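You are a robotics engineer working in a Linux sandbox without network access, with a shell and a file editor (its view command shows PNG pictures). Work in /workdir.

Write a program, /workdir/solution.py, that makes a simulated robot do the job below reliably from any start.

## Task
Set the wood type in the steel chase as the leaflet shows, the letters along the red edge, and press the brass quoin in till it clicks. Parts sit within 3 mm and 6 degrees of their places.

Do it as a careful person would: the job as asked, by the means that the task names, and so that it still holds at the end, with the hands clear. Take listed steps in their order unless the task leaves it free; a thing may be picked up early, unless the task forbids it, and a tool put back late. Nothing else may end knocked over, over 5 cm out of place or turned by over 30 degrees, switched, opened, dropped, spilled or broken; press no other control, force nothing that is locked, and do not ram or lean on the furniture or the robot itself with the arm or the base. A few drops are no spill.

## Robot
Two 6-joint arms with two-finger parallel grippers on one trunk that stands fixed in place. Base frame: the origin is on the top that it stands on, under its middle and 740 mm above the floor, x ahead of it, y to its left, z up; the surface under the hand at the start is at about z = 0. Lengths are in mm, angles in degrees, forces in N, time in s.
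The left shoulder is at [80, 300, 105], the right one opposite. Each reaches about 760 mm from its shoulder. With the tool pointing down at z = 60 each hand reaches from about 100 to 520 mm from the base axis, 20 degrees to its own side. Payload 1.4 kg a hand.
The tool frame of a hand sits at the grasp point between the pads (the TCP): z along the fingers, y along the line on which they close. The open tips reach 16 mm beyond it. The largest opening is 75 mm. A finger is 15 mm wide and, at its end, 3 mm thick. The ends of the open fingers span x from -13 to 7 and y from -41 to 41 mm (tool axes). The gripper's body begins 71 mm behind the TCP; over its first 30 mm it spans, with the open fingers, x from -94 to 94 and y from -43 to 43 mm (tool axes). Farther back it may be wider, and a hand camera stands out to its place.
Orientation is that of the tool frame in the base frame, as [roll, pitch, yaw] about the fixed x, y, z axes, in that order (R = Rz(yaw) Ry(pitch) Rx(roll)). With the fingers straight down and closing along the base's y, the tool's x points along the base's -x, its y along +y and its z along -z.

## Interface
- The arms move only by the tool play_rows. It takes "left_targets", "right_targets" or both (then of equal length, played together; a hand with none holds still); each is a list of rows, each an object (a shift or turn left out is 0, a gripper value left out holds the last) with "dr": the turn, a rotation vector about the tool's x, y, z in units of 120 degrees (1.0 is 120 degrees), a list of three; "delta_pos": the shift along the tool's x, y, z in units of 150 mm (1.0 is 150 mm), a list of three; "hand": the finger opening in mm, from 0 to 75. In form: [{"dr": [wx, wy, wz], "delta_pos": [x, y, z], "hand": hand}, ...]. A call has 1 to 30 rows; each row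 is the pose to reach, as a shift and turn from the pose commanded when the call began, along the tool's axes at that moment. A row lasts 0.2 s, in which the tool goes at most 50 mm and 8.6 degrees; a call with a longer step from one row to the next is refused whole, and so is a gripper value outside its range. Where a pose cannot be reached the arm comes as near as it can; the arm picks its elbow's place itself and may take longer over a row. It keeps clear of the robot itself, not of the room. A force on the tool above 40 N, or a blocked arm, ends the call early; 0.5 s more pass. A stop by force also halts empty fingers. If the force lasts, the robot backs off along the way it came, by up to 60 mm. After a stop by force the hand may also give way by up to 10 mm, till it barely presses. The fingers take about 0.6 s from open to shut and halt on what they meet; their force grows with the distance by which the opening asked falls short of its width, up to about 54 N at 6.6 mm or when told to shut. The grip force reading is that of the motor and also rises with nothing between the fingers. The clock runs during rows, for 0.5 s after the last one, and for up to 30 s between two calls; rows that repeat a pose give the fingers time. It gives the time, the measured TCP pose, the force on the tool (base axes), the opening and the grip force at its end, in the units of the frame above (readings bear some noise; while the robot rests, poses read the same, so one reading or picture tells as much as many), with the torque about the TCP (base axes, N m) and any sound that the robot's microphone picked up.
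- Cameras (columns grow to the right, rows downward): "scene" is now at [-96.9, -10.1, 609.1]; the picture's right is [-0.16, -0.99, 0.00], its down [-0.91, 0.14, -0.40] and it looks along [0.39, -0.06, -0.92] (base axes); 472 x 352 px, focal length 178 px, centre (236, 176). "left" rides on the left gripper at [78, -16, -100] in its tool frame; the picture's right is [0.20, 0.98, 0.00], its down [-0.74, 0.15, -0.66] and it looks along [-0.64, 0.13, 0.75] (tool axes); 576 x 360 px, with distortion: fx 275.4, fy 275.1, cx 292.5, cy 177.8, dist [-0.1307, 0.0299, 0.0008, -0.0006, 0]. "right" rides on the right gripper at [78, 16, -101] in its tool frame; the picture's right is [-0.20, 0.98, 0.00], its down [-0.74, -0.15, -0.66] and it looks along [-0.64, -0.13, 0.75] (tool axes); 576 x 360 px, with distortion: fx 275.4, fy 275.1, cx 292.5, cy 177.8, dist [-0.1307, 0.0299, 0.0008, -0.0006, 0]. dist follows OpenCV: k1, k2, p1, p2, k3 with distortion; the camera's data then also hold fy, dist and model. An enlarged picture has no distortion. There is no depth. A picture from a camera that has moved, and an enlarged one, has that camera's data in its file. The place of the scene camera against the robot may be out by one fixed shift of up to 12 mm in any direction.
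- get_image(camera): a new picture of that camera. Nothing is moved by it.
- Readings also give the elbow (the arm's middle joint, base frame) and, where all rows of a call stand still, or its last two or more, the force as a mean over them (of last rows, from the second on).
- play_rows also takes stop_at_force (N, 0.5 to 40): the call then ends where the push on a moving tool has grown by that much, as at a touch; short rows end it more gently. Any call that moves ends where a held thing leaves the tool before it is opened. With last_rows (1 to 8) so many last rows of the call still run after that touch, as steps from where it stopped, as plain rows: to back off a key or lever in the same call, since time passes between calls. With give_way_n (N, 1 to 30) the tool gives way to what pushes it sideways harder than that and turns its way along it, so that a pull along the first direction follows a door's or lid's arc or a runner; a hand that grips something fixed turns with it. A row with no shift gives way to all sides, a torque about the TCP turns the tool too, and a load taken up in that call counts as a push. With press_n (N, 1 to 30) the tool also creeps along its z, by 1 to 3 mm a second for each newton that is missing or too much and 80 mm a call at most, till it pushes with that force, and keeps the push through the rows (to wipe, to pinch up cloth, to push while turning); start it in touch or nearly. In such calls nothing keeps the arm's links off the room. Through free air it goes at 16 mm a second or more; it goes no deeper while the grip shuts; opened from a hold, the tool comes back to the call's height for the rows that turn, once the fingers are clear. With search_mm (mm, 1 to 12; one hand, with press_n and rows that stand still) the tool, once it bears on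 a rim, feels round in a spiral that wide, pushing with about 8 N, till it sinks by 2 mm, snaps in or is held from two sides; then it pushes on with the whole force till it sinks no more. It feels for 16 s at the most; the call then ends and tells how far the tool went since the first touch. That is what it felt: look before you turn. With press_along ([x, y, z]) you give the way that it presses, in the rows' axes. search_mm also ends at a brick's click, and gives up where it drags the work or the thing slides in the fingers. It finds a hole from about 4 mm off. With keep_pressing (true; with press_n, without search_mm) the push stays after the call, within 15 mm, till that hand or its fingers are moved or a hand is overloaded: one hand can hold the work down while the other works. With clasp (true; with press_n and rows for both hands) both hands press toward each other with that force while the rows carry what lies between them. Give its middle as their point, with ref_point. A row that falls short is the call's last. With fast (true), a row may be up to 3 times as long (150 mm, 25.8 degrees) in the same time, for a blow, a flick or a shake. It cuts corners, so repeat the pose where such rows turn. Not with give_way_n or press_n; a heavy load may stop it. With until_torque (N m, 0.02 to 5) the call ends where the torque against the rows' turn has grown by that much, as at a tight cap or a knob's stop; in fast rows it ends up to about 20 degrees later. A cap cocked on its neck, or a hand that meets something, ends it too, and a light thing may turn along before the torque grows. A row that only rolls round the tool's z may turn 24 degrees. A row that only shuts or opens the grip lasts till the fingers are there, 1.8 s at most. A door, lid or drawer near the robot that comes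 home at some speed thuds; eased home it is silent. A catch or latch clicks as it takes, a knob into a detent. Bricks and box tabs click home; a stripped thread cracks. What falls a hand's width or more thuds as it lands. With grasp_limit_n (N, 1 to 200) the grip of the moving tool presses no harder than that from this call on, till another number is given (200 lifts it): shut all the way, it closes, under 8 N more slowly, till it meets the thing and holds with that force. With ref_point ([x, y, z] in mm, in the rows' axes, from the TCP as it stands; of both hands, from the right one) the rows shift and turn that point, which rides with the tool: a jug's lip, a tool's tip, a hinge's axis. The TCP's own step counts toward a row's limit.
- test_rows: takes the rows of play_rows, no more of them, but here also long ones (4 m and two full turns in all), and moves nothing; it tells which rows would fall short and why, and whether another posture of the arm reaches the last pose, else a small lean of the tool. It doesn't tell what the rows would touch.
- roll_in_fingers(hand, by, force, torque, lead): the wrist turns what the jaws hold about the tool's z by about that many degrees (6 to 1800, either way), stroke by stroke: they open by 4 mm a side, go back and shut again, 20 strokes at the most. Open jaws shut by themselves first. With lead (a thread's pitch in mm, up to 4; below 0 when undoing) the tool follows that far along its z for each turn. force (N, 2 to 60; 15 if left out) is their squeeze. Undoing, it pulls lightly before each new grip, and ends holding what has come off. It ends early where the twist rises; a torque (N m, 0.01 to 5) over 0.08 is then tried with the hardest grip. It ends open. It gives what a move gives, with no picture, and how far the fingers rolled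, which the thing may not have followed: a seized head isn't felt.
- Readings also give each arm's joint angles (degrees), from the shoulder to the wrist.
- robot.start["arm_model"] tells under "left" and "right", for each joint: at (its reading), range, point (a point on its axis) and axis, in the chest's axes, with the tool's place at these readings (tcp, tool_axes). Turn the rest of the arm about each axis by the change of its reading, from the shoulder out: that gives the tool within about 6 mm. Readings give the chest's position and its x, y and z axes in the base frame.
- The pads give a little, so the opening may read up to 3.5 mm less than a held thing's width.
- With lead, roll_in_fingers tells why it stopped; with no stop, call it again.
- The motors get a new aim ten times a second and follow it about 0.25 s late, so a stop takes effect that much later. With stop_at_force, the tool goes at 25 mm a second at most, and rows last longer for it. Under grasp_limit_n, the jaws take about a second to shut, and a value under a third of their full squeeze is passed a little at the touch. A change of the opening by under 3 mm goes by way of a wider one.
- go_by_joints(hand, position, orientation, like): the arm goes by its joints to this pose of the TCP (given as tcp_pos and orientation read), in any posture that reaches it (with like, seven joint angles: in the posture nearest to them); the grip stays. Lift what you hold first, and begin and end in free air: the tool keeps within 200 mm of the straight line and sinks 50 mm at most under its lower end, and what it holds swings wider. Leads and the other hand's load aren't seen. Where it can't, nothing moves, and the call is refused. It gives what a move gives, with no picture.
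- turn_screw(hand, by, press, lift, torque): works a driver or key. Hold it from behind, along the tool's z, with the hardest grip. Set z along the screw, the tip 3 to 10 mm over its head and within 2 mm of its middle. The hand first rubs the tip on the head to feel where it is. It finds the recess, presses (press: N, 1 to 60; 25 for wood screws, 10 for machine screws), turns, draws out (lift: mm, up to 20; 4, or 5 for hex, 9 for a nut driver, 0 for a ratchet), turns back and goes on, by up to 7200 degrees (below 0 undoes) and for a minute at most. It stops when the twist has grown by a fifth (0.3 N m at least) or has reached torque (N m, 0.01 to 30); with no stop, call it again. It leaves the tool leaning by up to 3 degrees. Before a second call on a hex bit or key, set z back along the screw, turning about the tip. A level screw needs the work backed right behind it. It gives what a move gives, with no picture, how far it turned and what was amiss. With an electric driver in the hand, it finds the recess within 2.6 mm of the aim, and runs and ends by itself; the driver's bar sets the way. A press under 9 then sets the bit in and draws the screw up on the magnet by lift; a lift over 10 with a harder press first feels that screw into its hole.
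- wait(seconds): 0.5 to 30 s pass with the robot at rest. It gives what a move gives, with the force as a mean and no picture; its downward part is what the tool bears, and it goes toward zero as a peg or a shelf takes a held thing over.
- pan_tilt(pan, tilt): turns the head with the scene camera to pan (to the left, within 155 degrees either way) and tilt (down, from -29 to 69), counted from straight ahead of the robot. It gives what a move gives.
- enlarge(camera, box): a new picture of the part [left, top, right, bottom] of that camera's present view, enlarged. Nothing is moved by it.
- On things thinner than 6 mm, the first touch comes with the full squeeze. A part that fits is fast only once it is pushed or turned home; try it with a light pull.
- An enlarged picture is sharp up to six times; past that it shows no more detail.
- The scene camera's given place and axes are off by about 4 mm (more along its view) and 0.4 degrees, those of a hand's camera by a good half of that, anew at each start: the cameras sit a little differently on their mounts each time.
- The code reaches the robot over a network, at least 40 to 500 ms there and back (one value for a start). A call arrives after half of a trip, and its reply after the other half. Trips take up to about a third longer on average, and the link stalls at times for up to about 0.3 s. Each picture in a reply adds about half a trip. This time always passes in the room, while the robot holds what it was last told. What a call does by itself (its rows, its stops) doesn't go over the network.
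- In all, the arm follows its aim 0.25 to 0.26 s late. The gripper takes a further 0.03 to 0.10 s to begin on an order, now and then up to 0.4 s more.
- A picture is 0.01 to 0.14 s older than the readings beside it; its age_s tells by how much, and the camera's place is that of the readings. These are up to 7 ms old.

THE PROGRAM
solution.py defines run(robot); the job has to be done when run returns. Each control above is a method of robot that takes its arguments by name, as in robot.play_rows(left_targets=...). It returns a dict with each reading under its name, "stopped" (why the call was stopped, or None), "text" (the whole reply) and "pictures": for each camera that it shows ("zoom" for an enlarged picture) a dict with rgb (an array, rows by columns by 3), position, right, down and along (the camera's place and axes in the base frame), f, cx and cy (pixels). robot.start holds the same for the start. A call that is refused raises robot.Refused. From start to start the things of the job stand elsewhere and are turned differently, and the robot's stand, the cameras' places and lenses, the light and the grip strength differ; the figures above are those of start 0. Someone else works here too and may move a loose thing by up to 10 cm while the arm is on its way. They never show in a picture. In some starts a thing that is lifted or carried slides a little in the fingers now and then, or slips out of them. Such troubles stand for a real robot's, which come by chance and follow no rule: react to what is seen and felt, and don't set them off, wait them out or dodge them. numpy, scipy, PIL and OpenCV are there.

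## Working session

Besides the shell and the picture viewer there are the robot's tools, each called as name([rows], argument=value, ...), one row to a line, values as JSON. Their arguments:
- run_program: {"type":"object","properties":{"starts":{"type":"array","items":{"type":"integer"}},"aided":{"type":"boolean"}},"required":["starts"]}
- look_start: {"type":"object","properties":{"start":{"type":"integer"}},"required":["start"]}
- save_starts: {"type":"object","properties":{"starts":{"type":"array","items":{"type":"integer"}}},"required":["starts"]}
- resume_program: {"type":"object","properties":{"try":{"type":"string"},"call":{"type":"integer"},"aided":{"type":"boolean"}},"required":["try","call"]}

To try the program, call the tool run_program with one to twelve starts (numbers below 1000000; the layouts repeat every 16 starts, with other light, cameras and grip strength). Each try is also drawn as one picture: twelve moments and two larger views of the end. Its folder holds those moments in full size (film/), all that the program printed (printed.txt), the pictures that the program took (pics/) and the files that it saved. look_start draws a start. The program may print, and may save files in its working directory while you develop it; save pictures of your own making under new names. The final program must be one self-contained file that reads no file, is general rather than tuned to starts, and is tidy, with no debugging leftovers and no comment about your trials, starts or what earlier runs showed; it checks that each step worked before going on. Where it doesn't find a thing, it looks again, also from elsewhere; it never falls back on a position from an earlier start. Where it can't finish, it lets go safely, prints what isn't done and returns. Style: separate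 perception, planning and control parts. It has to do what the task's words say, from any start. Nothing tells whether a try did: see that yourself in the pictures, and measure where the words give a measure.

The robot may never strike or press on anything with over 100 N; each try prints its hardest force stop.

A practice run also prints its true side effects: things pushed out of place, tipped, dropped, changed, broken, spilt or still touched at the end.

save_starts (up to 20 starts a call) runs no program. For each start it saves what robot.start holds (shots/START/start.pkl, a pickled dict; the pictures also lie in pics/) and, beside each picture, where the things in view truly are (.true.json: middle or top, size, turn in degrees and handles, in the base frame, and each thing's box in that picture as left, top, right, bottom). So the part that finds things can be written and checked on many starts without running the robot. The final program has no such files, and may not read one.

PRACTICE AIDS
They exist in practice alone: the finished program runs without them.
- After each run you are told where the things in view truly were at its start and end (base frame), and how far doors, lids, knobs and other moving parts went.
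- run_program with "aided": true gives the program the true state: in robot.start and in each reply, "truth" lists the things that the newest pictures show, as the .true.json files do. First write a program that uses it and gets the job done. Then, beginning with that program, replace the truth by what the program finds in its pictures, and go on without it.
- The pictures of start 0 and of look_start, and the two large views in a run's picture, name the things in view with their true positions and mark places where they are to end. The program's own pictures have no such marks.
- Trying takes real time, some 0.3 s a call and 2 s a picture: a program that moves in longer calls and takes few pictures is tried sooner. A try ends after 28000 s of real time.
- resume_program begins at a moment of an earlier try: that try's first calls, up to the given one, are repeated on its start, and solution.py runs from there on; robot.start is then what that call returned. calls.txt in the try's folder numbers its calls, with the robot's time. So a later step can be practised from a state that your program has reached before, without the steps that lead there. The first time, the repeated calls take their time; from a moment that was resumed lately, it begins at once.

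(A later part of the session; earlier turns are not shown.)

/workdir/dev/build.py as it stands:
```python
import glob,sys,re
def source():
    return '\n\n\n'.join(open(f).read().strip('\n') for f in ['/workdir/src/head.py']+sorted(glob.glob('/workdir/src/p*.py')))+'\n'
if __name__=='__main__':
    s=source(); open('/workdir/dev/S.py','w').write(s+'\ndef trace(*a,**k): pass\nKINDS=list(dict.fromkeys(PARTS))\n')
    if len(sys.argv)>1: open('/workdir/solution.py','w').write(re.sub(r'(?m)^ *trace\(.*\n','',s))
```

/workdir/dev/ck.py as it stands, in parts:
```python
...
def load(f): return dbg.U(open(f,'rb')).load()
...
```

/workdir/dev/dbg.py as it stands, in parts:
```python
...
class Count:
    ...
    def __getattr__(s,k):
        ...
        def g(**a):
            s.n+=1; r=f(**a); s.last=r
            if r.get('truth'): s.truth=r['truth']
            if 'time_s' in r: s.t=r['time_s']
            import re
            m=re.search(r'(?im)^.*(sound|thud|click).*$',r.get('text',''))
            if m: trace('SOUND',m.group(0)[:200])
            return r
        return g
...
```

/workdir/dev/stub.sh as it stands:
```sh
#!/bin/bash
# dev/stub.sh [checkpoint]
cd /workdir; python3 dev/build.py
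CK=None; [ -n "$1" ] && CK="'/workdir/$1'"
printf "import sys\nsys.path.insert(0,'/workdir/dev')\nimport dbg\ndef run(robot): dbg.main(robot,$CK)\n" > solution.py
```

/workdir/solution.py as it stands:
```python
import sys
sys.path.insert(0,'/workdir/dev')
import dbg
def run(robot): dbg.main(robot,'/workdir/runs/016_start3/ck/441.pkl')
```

```bash
cd /workdir; tail -40 runs/017_start3/trace.txt; ls runs/017_start3 runs/017_start3/ck; tail -30 runs/017_start3/calls.txt; ls shots | head; cat runs/017_start3/printed.txt | tail
```

```text
[451] look left (array([ 0.9,  0.1, -0.2]), True) 
[451] chase 0.78 [-0.02  0.69 -0.   -0.    0.    0.18] #1
[452]    flat/raised 0.66 0.76 [-0.2  1.1  2.5  2.7 -0.8 -0. ] 
[452] check strip 0.66 [ 1.1  0.4 -0.   0.1  0.   0.3] #2
[452] step 10 strip -0.4 1 
[452] step 11 quoin None 0 
[452] == move quoin [240. 334.  16.] left set 4.2 lean 0 
[454] look left (array([-0.1, -0.1,  0. ]), True) 
[455] inspect quoin 0.66 [ 0.6  0.3  0.  -0.  -0.  -0.3] #3
[457]    settle 0 [-1.   0.4  0.8  0.1  0.3 -0. ] 
[460]    settle 2 [-0.3 -0.7  0.2 -0.3 -0.3 -0.1] 
[461] gripped 13.0 14 55.1 
[464] look left (array([-0.3, -0.7, -0.3]), True) 
[464] chase 0.76 [ 0.15 -0.8  -0.    0.    0.   -0.  ] #4
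[465] fit_held 0.82 [0.2 0.1 1. ] across -0.8 swing 1.0 
[465] held quoin 0.82 12.9 #5
[468]    settle 2 [0.3 0.6 0.2 0.2 0.1 0.1] 
[472]    settle 3 [ 0.2  0.2  0.2 -0.  -0.1 -0.2] 
[473] down [ 0.9 -0.6  2.   0.3 -0.8 -0.1] [ 0.3 -1.4  3.7] 
[477] look left (array([0.4, 0.5, 0.2]), True) 
[477] chase 0.74 [-0.12  0.12 -0.    0.    0.   -0.25] #6
[478]    flat/raised 0.76 0.83 [-1.3  1.5  3.6  2.   2.4  0.2] 
[478] check quoin 0.76 [ 0.5 -0.7  0.   0.   0.   0.3] #7
[478] step 11 quoin 0.7 0 
[482]    settle 2 [-0.5  0.5 -1.   0.2 -0.1 -0.2] 
[483] press 0 [ 0.7 -1.5  0.7 -0.1 -0.2 -0.1] [0.4 0.  1.2] [-0.02  0.62  0.45 -0.32  0.15 -0.2 ] [0.01, -0.03, 0.02] [] 
[484] press 6 [ 1.  -2.1 -0.3 -0.2 -0.2 -0.2] [ 0.4 -0.3  5.3] [ 0.02  0.82  1.34 -1.32  0.19  0.06] [0.02, 0.0, 0.06] [] 
[485] press 12 [ 1.  -2.  -0.9 -0.2 -0.3 -0.2] [ 0.4 -2.1 10.1] [ 0.13  1.18  2.07 -2.36  0.1   0.24] [0.02, 0.01, -0.02] [] 
[486] press 18 [ 0.7 -2.  -1.2 -0.4 -0.7 -0.2] [ 0.9 -1.6 11.6] [ 0.16  1.87  2.41 -3.05 -0.22  0.13] [0.05, 0.05, -0.03] [] 
[487] press 24 [ 0.5 -1.7 -1.6 -0.5 -1.1 -0.2] [ 0.4 -1.6 14.6] [ 0.01  2.53  2.78 -3.81 -0.54 -0.02] [0.08, 0.0, 0.01] [] 
[488] press 30 [ 0.8 -1.5 -2.  -0.7 -1.3 -0.2] [-0.7 -2.  17.2] [ 0.04  3.18  3.18 -4.6  -0.63  0.  ] [0.13, 0.03, 0.03] [] 
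[489] press 36 [ 0.4 -1.9 -2.2 -1.  -1.7 -0.3] [-1.  -0.6 19.7] [-0.13  4.06  3.31 -5.08 -0.83 -0.07] [0.12, 0.03, -0.01] [] 
[490] press 42 [ 0.7 -1.5 -2.7 -1.1 -2.  -0.1] [-1.9 -1.4 22.5] [-0.15  4.71  3.67 -5.88 -1.07 -0.19] [0.17, 0.02, 0.0] [] 
[491] press 48 [ 1.  -1.2 -3.2 -1.2 -2.2 -0.1] [-1.3  0.  25.5] [-0.14  5.36  4.04 -6.73 -1.21 -0.19] [0.18, 0.04, 0.02] [] 
[492] press 54 [ 0.6 -0.2 -4.3 -1.1 -2.3 -0.1] [-2.4  0.2 27.2] [-0.18  5.99  4.28 -7.65 -1.35 -0.22] [0.19, 0.03, 0.0] [] 
[493] press 60 [ 0.3  0.4 -5.6 -1.  -2.3 -0.1] [-2.1  0.3 30.2] [-0.19  6.52  4.63 -8.62 -1.39 -0.22] [0.22, 0.02, 0.0] [] 
[496] look left (array([ 0.2, -0.3,  0. ]), True) 
[496] chase 0.7 [ 0.35  0.84 -0.    0.    0.    0.22] #8
[497]    flat/raised 0.73 0.8 [-0.1 -0.1  2.8 -0.8 -0.7 -0.1] 
[497] check quoin 0.73 [ 1.2 -1.1  0.   0.   0.   0. ] #9
runs/017_start3:
calls.txt
ck
dbg
film
film.png
pics
printed.txt
solution.py
trace.txt

runs/017_start3/ck:
441.pkl
452.pkl
478.pkl
469 680.2 s play_rows
470 681.3 s play_rows
471 682.5 s play_rows
472 683.6 s play_rows
473 687.6 s play_rows
474 688.6 s play_rows
475 689.7 s play_rows
476 691.3 s play_rows
477 691.5 s get_image
478 691.9 s enlarge
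479 693.3 s play_rows
480 694.9 s play_rows
481 696.0 s play_rows
482 697.1 s play_rows
483 698.5 s play_rows
484 699.8 s play_rows
485 701.4 s play_rows
486 702.9 s play_rows
487 704.5 s play_rows
488 705.8 s play_rows
489 707.2 s play_rows
490 708.5 s play_rows
491 709.9 s play_rows
492 711.4 s play_rows
493 712.7 s play_rows
494 717.2 s play_rows
495 718.6 s play_rows
496 718.8 s get_image
497 719.3 s enlarge
498 724.7 s play_rows
0
1
10
11
12
13
14
15
2
3
Not done. Not set: quoin
calls 498 cpu 2
```

```bash
cd /workdir; ls runs/017_start3/film runs/017_start3/pics | head -40; python3 - <<'E'
import json,glob
f=sorted(glob.glob('shots/3/pics/*scene*.true.json'))
print(f)
d=json.load(open(f[0]))
for t in (d if isinstance(d,list) else d.get('things',d)):
    print(t)
E
```

```text
runs/017_start3/film:
00_0s.png
01_34s.png
02_71s.png
03_96s.png
04_123s.png
05_179s.png
06_224s.png
07_313s.png
08_390s.png
09_494s.png
10_676s.png
11_725s.png

runs/017_start3/pics:
488_zoom.json
488_zoom.png
491_left.json
491_left.png
499_left.json
499_left.png
500_zoom.json
500_zoom.png
502_left.json
502_left.png
503_zoom.json
503_zoom.png
512_left.json
512_left.png
513_zoom.json
513_zoom.png
526_left.json
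526_left.png
527_zoom.json
527_zoom.png
546_left.json
546_left.png
547_zoom.json
547_zoom.png
['shots/3/pics/000_scene.true.json']
{'name': 'letter y block', 'centre': [292.0, -177.0, 18.0], 'size': [23.0, 28.0, 23.0], 'yaw': -9.0, 'tilt': 0, 'foot_top_z': [6.0, 29.0], 'box': [306, 164, 318, 176]}
{'name': 'letter k block', 'centre': [211.0, 257.0, 18.0], 'size': [22.0, 28.0, 23.0], 'yaw': 167.0, 'tilt': 0, 'foot_top_z': [6.0, 29.0], 'box': [152, 175, 166, 187]}
{'name': 'letter o block', 'centre': [382.0, -312.0, 18.0], 'size': [20.0, 28.0, 23.0], 'yaw': -150.0, 'tilt': 0, 'foot_top_z': [6.0, 29.0], 'box': [348, 144, 362, 155]}
{'name': 'letter o block', 'centre': [367.0, 46.0, 18.0], 'size': [20.0, 28.0, 23.0], 'yaw': 156.0, 'tilt': 0, 'foot_top_z': [6.0, 29.0], 'box': [233, 138, 244, 149]}
{'name': 'letter p block', 'centre': [296.0, 404.0, 15.0], 'size': [18.0, 28.0, 23.0], 'yaw': 152.0, 'tilt': 16, 'foot_top_z': [0.0, 31.0], 'box': [115, 147, 126, 158]}
{'name': 'letter s block', 'centre': [386.0, -193.0, 18.0], 'size': [17.0, 28.0, 23.0], 'yaw': -127.0, 'tilt': 0, 'foot_top_z': [6.0, 29.0], 'box': [310, 139, 321, 151]}
{'name': 'bat block', 'centre': [442.0, -229.0, 18.0], 'size': [36.0, 30.0, 23.0], 'yaw': -83.0, 'tilt': 0, 'foot_top_z': [6.0, 29.0], 'box': [319, 126, 334, 138]}
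{'name': 'word block', 'centre': [252.0, 172.0, 18.0], 'size': [53.0, 30.0, 23.0], 'yaw': 63.0, 'tilt': 0, 'foot_top_z': [6.0, 29.0], 'box': [181, 162, 202, 181]}
{'name': 'pumpkin block', 'centre': [147.0, -1.0, 15.0], 'size': [31.0, 30.0, 23.0], 'yaw': -41.0, 'tilt': 9, 'foot_top_z': [0.0, 30.0], 'box': [239, 203, 256, 220]}
{'name': 'spacing strip', 'centre': [403.0, 197.0, 15.0], 'size': [120.0, 8.0, 18.0], 'yaw': 2.0, 'tilt': 0, 'foot_top_z': [6.0, 24.0], 'box': [188, 115, 198, 148]}
{'name': 'spacing strip', 'centre': [142.0, -193.0, 12.0], 'size': [120.0, 8.0, 18.0], 'yaw': -67.0, 'tilt': 7, 'foot_top_z': [0.0, 25.0], 'box': [298, 212, 343, 230]}
{'name': 'spring quoin', 'centre': [234.0, 330.0, 16.0], 'size': [120.0, 14.0, 20.0], 'yaw': 16.0, 'tilt': 0, 'foot_top_z': [6.0, 26.0], 'box': [132, 153, 141, 191]}
{'name': 'type project board', 'centre': [315.0, -5.0, 3.0], 'size': [800.0, 300.0, 6.0], 'yaw': -90.0, 'tilt': 0, 'foot_top_z': [0.0, 6.0], 'box': [119, 115, 393, 219]}
{'name': 'steel chase', 'centre': [265.0, -5.0, 12.0], 'size': [147.0, 115.0, 12.0], 'yaw': -90.0, 'tilt': 0, 'foot_top_z': [6.0, 18.0], 'box': [225, 155, 278, 195]}
{'name': 'type leaflet', 'centre': [582.0, 1.0, 133.0], 'size': [420.0, 193.0, 265.0], 'yaw': -89.0, 'tilt': 0, 'foot_top_z': [0.0, 265.0], 'box': [189, 9, 342, 123]}
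```

View /workdir/runs/017_start3/film.png

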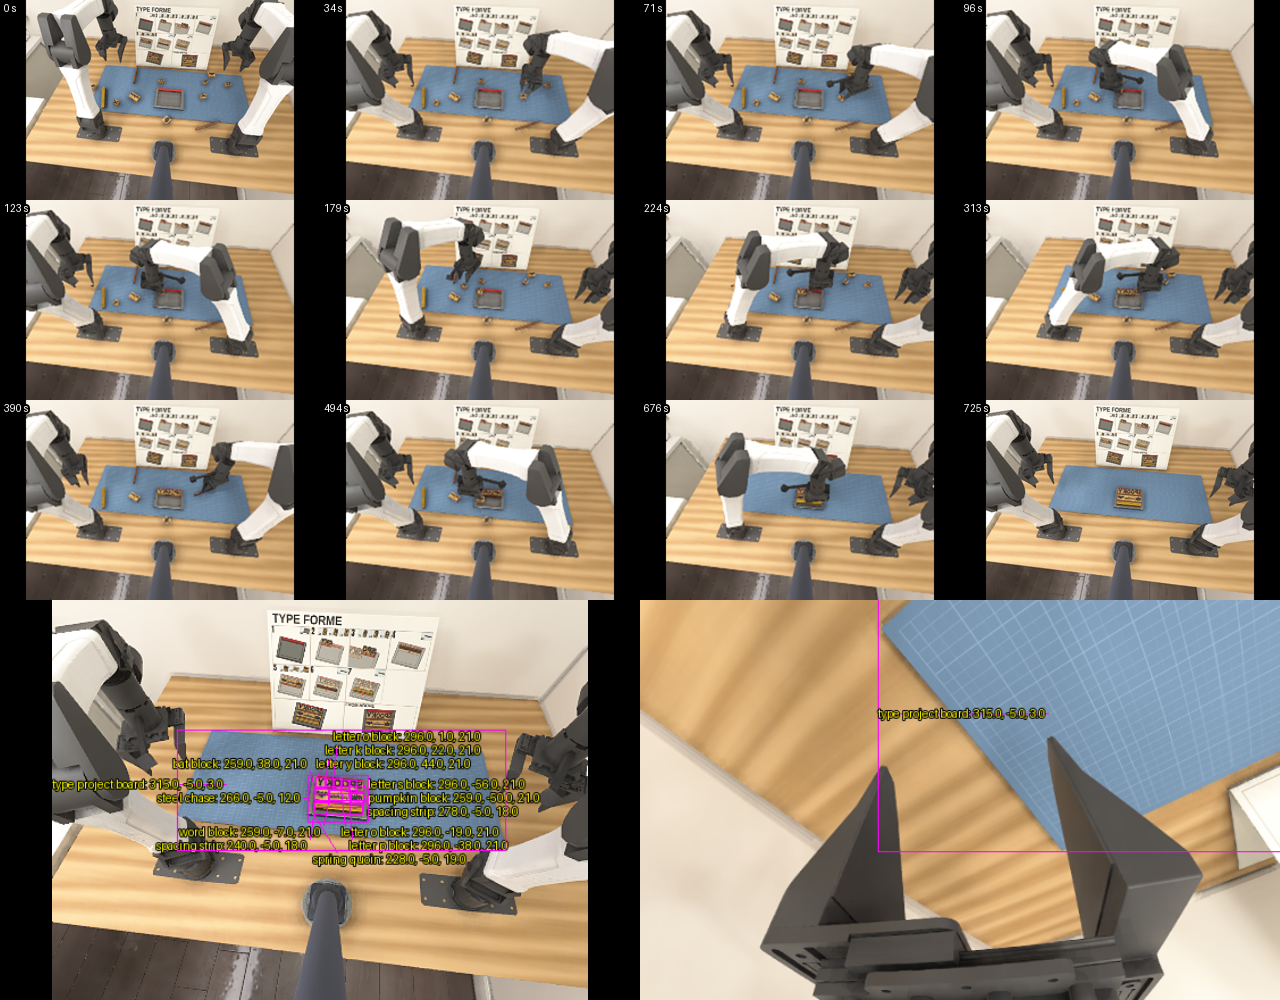

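```bash
cd /workdir; python3 - <<'E'
import re
s=open('dev/dbg.py').read()
s=s.replace("            import re\n","            import re\n            with open('replies.txt','a') as fh: print(f'--- [{s.n}] {k}',sorted(x for x in r if not x.startswith(('left_','right_'))),'\\n',r.get('text',''),file=fh)\n")
open('dev/dbg.py','w').write(s)
E
dev/stub.sh runs/017_start3/ck/452.pkl; cat solution.py; ls pics | head -50
```

```text
import sys
sys.path.insert(0,'/workdir/dev')
import dbg
def run(robot): dbg.main(robot,'/workdir/runs/017_start3/ck/452.pkl')
a.png
leaf.png
m_scene.png
z2.png
z3.png
```

resume_program(try="runs/017_start3", call=452)

```text
start 3: the program ran to its end; ended at 816 s after 99 calls; force stops 0; side effects: none; picture: runs/018_start3/film.png
truly, at the start (base frame, mm): letter y block middle [292.0, -177.0, 18.0], turned -9.0 degrees; letter k block middle [211.0, 257.0, 18.0], turned 167.0 degrees; letter o block middle [382.0, -312.0, 18.0], turned -150.0 degrees; letter o block middle [367.0, 46.0, 18.0], turned 156.0 degrees; letter p block middle [296.0, 404.0, 15.0], turned 152.0 degrees; letter s block middle [386.0, -193.0, 18.0], turned -127.0 degrees; bat block middle [442.0, -229.0, 18.0], turned -83.0 degrees; word block middle [252.0, 172.0, 18.0], turned 63.0 degrees; pumpkin block middle [147.0, -1.0, 15.0], turned -41.0 degrees; spacing strip middle [403.0, 197.0, 15.0], turned 2.0 degrees; spacing strip middle [142.0, -193.0, 12.0], turned -67.0 degrees; spring quoin middle [234.0, 330.0, 16.0], turned 16.0 degrees; type project board middle [315.0, -5.0, 3.0], turned -90.0 degrees; steel chase middle [265.0, -5.0, 12.0], turned -90.0 degrees; type leaflet middle [582.0, 1.0, 133.0], turned -89.0 degrees
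truly, at the end (base frame, mm): letter y block middle [296.0, 44.0, 21.0], turned -90.0 degrees; letter k block middle [296.0, 22.0, 21.0], turned -90.0 degrees; letter o block middle [296.0, -19.0, 21.0], turned -90.0 degrees; letter o block middle [296.0, 1.0, 21.0], turned 90.0 degrees; letter p block middle [296.0, -38.0, 21.0], turned -90.0 degrees; letter s block middle [296.0, -56.0, 21.0], turned -90.0 degrees; bat block middle [259.0, 38.0, 21.0], turned -90.0 degrees; word block middle [259.0, -7.0, 21.0], turned -90.0 degrees; pumpkin block middle [259.0, -50.0, 21.0], turned -90.0 degrees; spacing strip middle [240.0, -5.0, 18.0], turned -90.0 degrees; spacing strip middle [278.0, -5.0, 18.0], turned -90.0 degrees; spring quoin middle [282.0, 264.0, 13.0], turned -9.0 degrees; steel chase middle [265.0, -5.0, 12.0], turned -90.0 degrees; type project board middle [315.0, -5.0, 3.0], turned -90.0 degrees
Going on after this: the quoin slipped out of the left hand.
Going on after this: no hand can take hold of the quoin.
Going on after this: the fingers didn't close on the quoin.
Going on after this: the fingers didn't close on the quoin.
Going on after this: the fingers didn't close on the quoin.
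Going on after this: the fingers didn't close on the quoin.
Going on after this: the fingers didn't close on the quoin.
Going on after this: the fingers didn't close on the quoin.
Going on after this: the fingers didn't close on the quoin.
Not done. Not set: quoin
calls 551 cpu 495
```

```bash
cd /workdir; cat runs/018_start3/trace.txt | cut -c1-330 | head -120
```

```text
[452] step 11 quoin None 0 
[452] == move quoin [240. 334.  16.] left set 4.2 lean 0 
[454] look left (array([-0.1, -0.2,  0.1]), True) 
[455] inspect quoin 0.69 [ 0.6  0.3  0.  -0.  -0.  -0.3] #1
[458]    settle 1 [-1.2  0.2  0.   0.   0.2  0.4] 
[459]    settle 0 [ 0.2  0.2 -1.  -0.1  0.3  0.2] 
[460] gripped 13.2 14 55.1 
[462] STOP time_s: 671.2
left_tcp_pos: [291.3, 174.3, 77.3]
left_orientation: [-177.7, 1.7, 141.5]
left_ft_force: [1.5, -0.4, 0.1]
left_moment: [0.03, 0.04, -0.02]
left_opening: 0.0
left_gripper_force: 42.5
left_joint angles: [28.6, 7.3, 0.0, 107.5, 64.0, 87.5, -9.9]
left_elbow: [107.6, 274.9, 365.2]
right_tcp_pos: [231.1, -381.0, 135.5]
right_orientation: [-179.8, 0.4, 154.9]
right_ft_force: [0.5, 0.9, -0.2]
right_moment: [-0.03, 0.03, -0.03]
right_opening: 75.1
right_gripper_force: 0.1
right_joint angles: [-25.2, -8.8, 0.0, 110.3, 78.1, 90.2, -0.1]
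right_elbow: [41.4, -288.1, 365.8]
left joints allow a turn about the tool's z of: [110.0, -130.0]
chest position: [-0.0, 0.0, 105.2]
chest axes: [[1.0, -0.0001, 0.0], [0.0001, 1.0, 0.0], [0.0, 0.0, 1.0]]
head pan, tilt: [6.3, 60.1]
stopped in row 12 (left hand): the held thing left the tool; the commanded pose is now the measured one 
[463] TROUBLE the quoin slipped out of the left hand 
[466] look left (array([0.7, 0.2, 0. ]), True) 
[467] seed [316. 236.  20.] 0.94 quoin 0.47 [281. 250.  13.] 90 
[467] scan [300. 184.   6.] 1 [] #2
[467] step 11 quoin None 0 
[467] TROUBLE no hand can take hold of the quoin 
[471] look left (array([ 0.3,  0.2, -0.1]), True) 
[472] seed [282. 253.  20.] 0.94 quoin 0.45 [281. 251.  16.] 0 
[472] scan [318. 187.   6.] 1 [] #3
[472] step 11 quoin None 0 
[472] == move quoin [281. 251.  16.] left set 2.1 lean 0 
[475] look left (array([-0.3,  0.1,  0. ]), True) 
[476] inspect quoin 0.45 [-1.2 -1.4  0.   0.   0.  -0.1] #4
[476] rival quoin 0.46 [-1.2 -1.5  0.   0.   0.  -0.1] #5
[478]    settle 0 [-1.2  0.7  0.7 -0.   0.2  0.2] 
[479]    settle 0 [ 0.1  0.7 -1.   0.   0.1  0.1] 
[480] gripped 0.0 14 39.2 
[481] TROUBLE the fingers didn't close on the quoin 
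[483] step 11 quoin None 0 
[483] == move quoin [280. 250.  16.] left [351. 199.  16.] 7.2 lean 20 
[485] look left (array([0. , 0.1, 0.4]), True) 
[486] inspect quoin 0.68 [ 1.1  0.  -0.   0.  -0.   0.1] #6
[488]    settle 0 [ 0.2 -0.5  0.2 -0.2  0.   0.1] 
[491]    settle 2 [-0.4  0.2 -1.7  0.1  0.3 -0.2] 
[492] gripped 19.4 14.0 55.0 
[493] TROUBLE the fingers didn't close on the quoin 
[495] step 11 quoin None 0 
[495] == move quoin [281. 250.  16.] left [351. 199.  16.] 7.8 lean 0 
[497] look left (array([-0.4,  0.1, -0.1]), True) 
[498] inspect quoin 0.68 [-5.5  0.1  0.  -0.   0.  -0. ] #7
[500]    settle 0 [-1.1 -0.9  1.7 -0.2  0.1  0.1] 
[501]    settle 0 [-0.5  0.   1.   0.1 -0.1  0.1] 
[502] gripped 0.0 14.0 40.0 
[503] TROUBLE the fingers didn't close on the quoin 
[505] step 11 quoin None 0 
[505] == move quoin [276. 250.  16.] left [351. 199.  16.] 8.6 lean 20 
[507] look left (array([ 0.8,  0.3, -0.4]), True) 
[508] inspect quoin 0.0 [-3.5  2.3  0.  -0.   0.   4.2] #8
[508] rival quoin 0.24 [33.3 10.4  0.  -0.   0.  14.9] #9
[508] seed [317. 257.  20.] 0.94 quoin 0.34 [313. 255.  16.] 0 
[508] seed [285. 266.  20.] 0.93 quoin 0.34 [279. 268.  16.] 0 
[508] seed [263. 272.  20.] 0.87 quoin 0.48 [278. 265.  16.] 0 
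[508] step 11 quoin None 0 
[508] == move quoin [278. 265.  16.] left set 2.1 lean 0 
[510] look left (array([-0.1, -0.2,  0.2]), True) 
[511] inspect quoin 0.57 [ 1.8  0.3 -0.   0.  -0.   0. ] #10
[511] rival quoin 0.6 [ 6.6 -1.1 -0.   0.  -0.  -0. ] #11
[513]    settle 0 [ 0.7 -0.1  0.4 -0.3  0.1  0.4] 
[515]    settle 1 [-0.   0.1 -1.6 -0.2  0.1  0.1] 
[516] gripped 0.0 14 42.0 
[517] TROUBLE the fingers didn't close on the quoin 
[519] step 11 quoin None 0 
[519] == move quoin [280. 265.  16.] left [351. 199.  16.] 7.2 lean 20 
[521] look left (array([0.3, 0.5, 0.2]), True) 
[522] inspect quoin 0.62 [ 2.9  0.   0.  -0.   0.  -0.5] #12
[524]    settle 0 [-0.4  0.5  0.4 -0.2 -0.   0.3] 
[525]    settle 0 [ 0.6  0.1  0.6 -0.   0.1 -0. ] 
[526] gripped 19.2 14.0 54.6 
[527] TROUBLE the fingers didn't close on the quoin 
[529] step 11 quoin None 0 
[529] == move quoin [283. 265.  16.] left [351. 199.  16.] 7.8 lean 0 
[531] look left (array([-0.5, -0.1, -0.1]), True) 
[532] inspect quoin 0.55 [-1.2 -2.7  0.  -0.   0.   1.4] #13
[532] rival quoin 0.58 [-1.4 -2.7  0.  -0.   0.   1.5] #14
[534]    settle 0 [ 0.5  0.1  0.5 -0.1 -0.  -0.4] 
[535]    settle 0 [-0.3  0.4  0.9  0.   0.   0.1] 
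[536] gripped 0.0 14.0 41.1 
[537] TROUBLE the fingers didn't close on the quoin 
[539] step 11 quoin None 0 
[539] == move quoin [282. 262.  16.] left [351. 199.  16.] 8.5 lean 0 
[541] look left (array([-0. , -0.3,  0.1]), True) 
[542] inspect quoin 0.14 [-1.6  2.  -0.   0.   0.  -1.4] #15
[542] rival quoin 0.59 [ 5.2  4.9 -0.   0.  -0.   3.7] #16
[544]    settle 0 [ 1.  -0.2 -0.8 -0.1 -0.  -0.3] 
[546]    settle 1 [-0.5  0.2 -1.5  0.1  0.2  0.3] 
[547] gripped 19.3 14.0 54.9 
[548] TROUBLE the fingers didn't close on the quoin 
```

```bash
cd /workdir; grep -n -A22 -- '--- \[46[1-4]\]' runs/018_start3/replies.txt | cut -c1-400 | head -120
```

```text
119:--- [461] play_rows ['chest axes', 'chest position', 'head pan, tilt', "left joints allow a turn about the tool's z of", 'pictures', 'stopped', 'text', 'time_s'] 
120- time_s: 668.1
121-left_tcp_pos: [227.5, 326.0, 74.9]
122-left_orientation: [-178.1, 0.5, -162.5]
123-left_ft_force: [-0.8, 0.7, -2.1]
124-left_moment: [0.03, 0.01, 0.0]
125-left_opening: 13.2
126-left_gripper_force: 54.9
127-left_joint angles: [-12.1, -12.6, 0.0, 127.2, 64.7, 88.2, 5.5]
128-left_elbow: [22.1, 293.8, 362.5]
129-right_tcp_pos: [230.9, -381.0, 135.5]
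130-right_orientation: [-179.9, 0.4, 154.8]
131-right_ft_force: [-0.1, 0.1, -0.3]
132-right_moment: [-0.02, 0.04, 0.01]
133-right_opening: 75.1
134-right_gripper_force: 0.1
135-right_joint angles: [-25.3, -8.8, 0.0, 110.3, 78.2, 90.1, 0.0]
136-right_elbow: [41.4, -288.1, 365.8]
137-left joints allow a turn about the tool's z of: [130.0, -120.0]
138-chest position: [-0.0, 0.0, 105.2]
139-chest axes: [[1.0, 0.0, 0.0], [0.0, 1.0, 0.0], [0.0, 0.0, 1.0]]
140-head pan, tilt: [6.3, 60.1]
141:--- [462] play_rows ['chest axes', 'chest position', 'head pan, tilt', "left joints allow a turn about the tool's z of", 'pictures', 'stopped', 'stopped in row 12 (left hand)', 'text', 'time_s'] 
142- time_s: 671.2
143-left_tcp_pos: [291.3, 174.3, 77.3]
144-left_orientation: [-177.7, 1.7, 141.5]
145-left_ft_force: [1.5, -0.4, 0.1]
146-left_moment: [0.03, 0.04, -0.02]
147-left_opening: 0.0
148-left_gripper_force: 42.5
149-left_joint angles: [28.6, 7.3, 0.0, 107.5, 64.0, 87.5, -9.9]
150-left_elbow: [107.6, 274.9, 365.2]
151-right_tcp_pos: [231.1, -381.0, 135.5]
152-right_orientation: [-179.8, 0.4, 154.9]
153-right_ft_force: [0.5, 0.9, -0.2]
154-right_moment: [-0.03, 0.03, -0.03]
155-right_opening: 75.1
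156-right_gripper_force: 0.1
157-right_joint angles: [-25.2, -8.8, 0.0, 110.3, 78.1, 90.2, -0.1]
158-right_elbow: [41.4, -288.1, 365.8]
159-left joints allow a turn about the tool's z of: [110.0, -130.0]
160-chest position: [-0.0, 0.0, 105.2]
161-chest axes: [[1.0, -0.0001, 0.0], [0.0001, 1.0, 0.0], [0.0, 0.0, 1.0]]
162-head pan, tilt: [6.3, 60.1]
163-stopped in row 12 (left hand): the held thing left the tool; the commanded pose is now the measured one
164:--- [463] go_by_joints ['chest axes', 'chest position', 'head pan, tilt', 'pictures', 'stopped', 'text', 'time_s'] 
165- time_s: 672.2
166-left_tcp_pos: [291.1, 174.4, 77.1]
167-left_orientation: [-177.7, 1.6, 141.5]
168-left_ft_force: [0.4, -0.9, 0.6]
169-left_moment: [0.02, -0.04, -0.02]
170-left_opening: 0.0
171-left_gripper_force: 41.9
172-left_joint angles: [28.6, 7.4, 0.0, 107.5, 64.0, 87.5, -9.9]
173-left_elbow: [107.6, 274.9, 365.2]
174-right_tcp_pos: [231.0, -381.1, 135.5]
175-right_orientation: [-179.9, 0.4, 154.8]
176-right_ft_force: [0.5, 0.9, 0.6]
177-right_moment: [0.02, 0.02, -0.01]
178-right_opening: 75.1
179-right_gripper_force: 0.1
180-right_joint angles: [-25.2, -8.8, 0.0, 110.3, 78.1, 90.1, -0.1]
181-right_elbow: [41.4, -288.1, 365.8]
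182-chest position: [-0.0, 0.0, 105.2]
183-chest axes: [[1.0, 0.0, 0.0], [0.0, 1.0, 0.0], [0.0, 0.0, 1.0]]
184-head pan, tilt: [6.3, 60.1]
185:--- [464] play_rows ['chest axes', 'chest position', 'head pan, tilt', "left joints allow a turn about the tool's z of", 'pictures', 'stopped', 'text', 'time_s'] 
186- time_s: 673.1
187-left_tcp_pos: [291.0, 174.6, 77.2]
188-left_orientation: [-177.7, 1.5, 141.5]
189-left_ft_force: [-0.3, 0.0, -0.8]
190-left_moment: [0.02, 0.01, 0.01]
191-left_opening: 0.0
192-left_gripper_force: 42.3
193-left_joint angles: [28.6, 7.4, 0.0, 107.5, 64.1, 87.5, -9.9]
194-left_elbow: [107.6, 274.9, 365.2]
195-right_tcp_pos: [231.0, -381.1, 135.5]
196-right_orientation: [-179.9, 0.4, 154.8]
197-right_ft_force: [-0.2, -0.5, -0.2]
198-right_moment: [0.03, -0.01, -0.03]
199-right_opening: 75.1
200-right_gripper_force: 0.0
201-right_joint angles: [-25.2, -8.8, 0.0, 110.3, 78.1, 90.1, -0.1]
202-right_elbow: [41.4, -288.1, 365.8]
203-left joints allow a turn about the tool's z of: [110.0, -130.0]
204-chest position: [-0.0, 0.0, 105.2]
205-chest axes: [[1.0, 0.0, 0.0], [0.0, 1.0, 0.0], [0.0, 0.0, 1.0]]
206-head pan, tilt: [6.3, 60.1]
207---- [465] play_rows ['chest axes', 'chest position', 'head pan, tilt', "left joints allow a turn about the tool's z of", 'pictures', 'stopped', 'text', 'time_s'] 
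```

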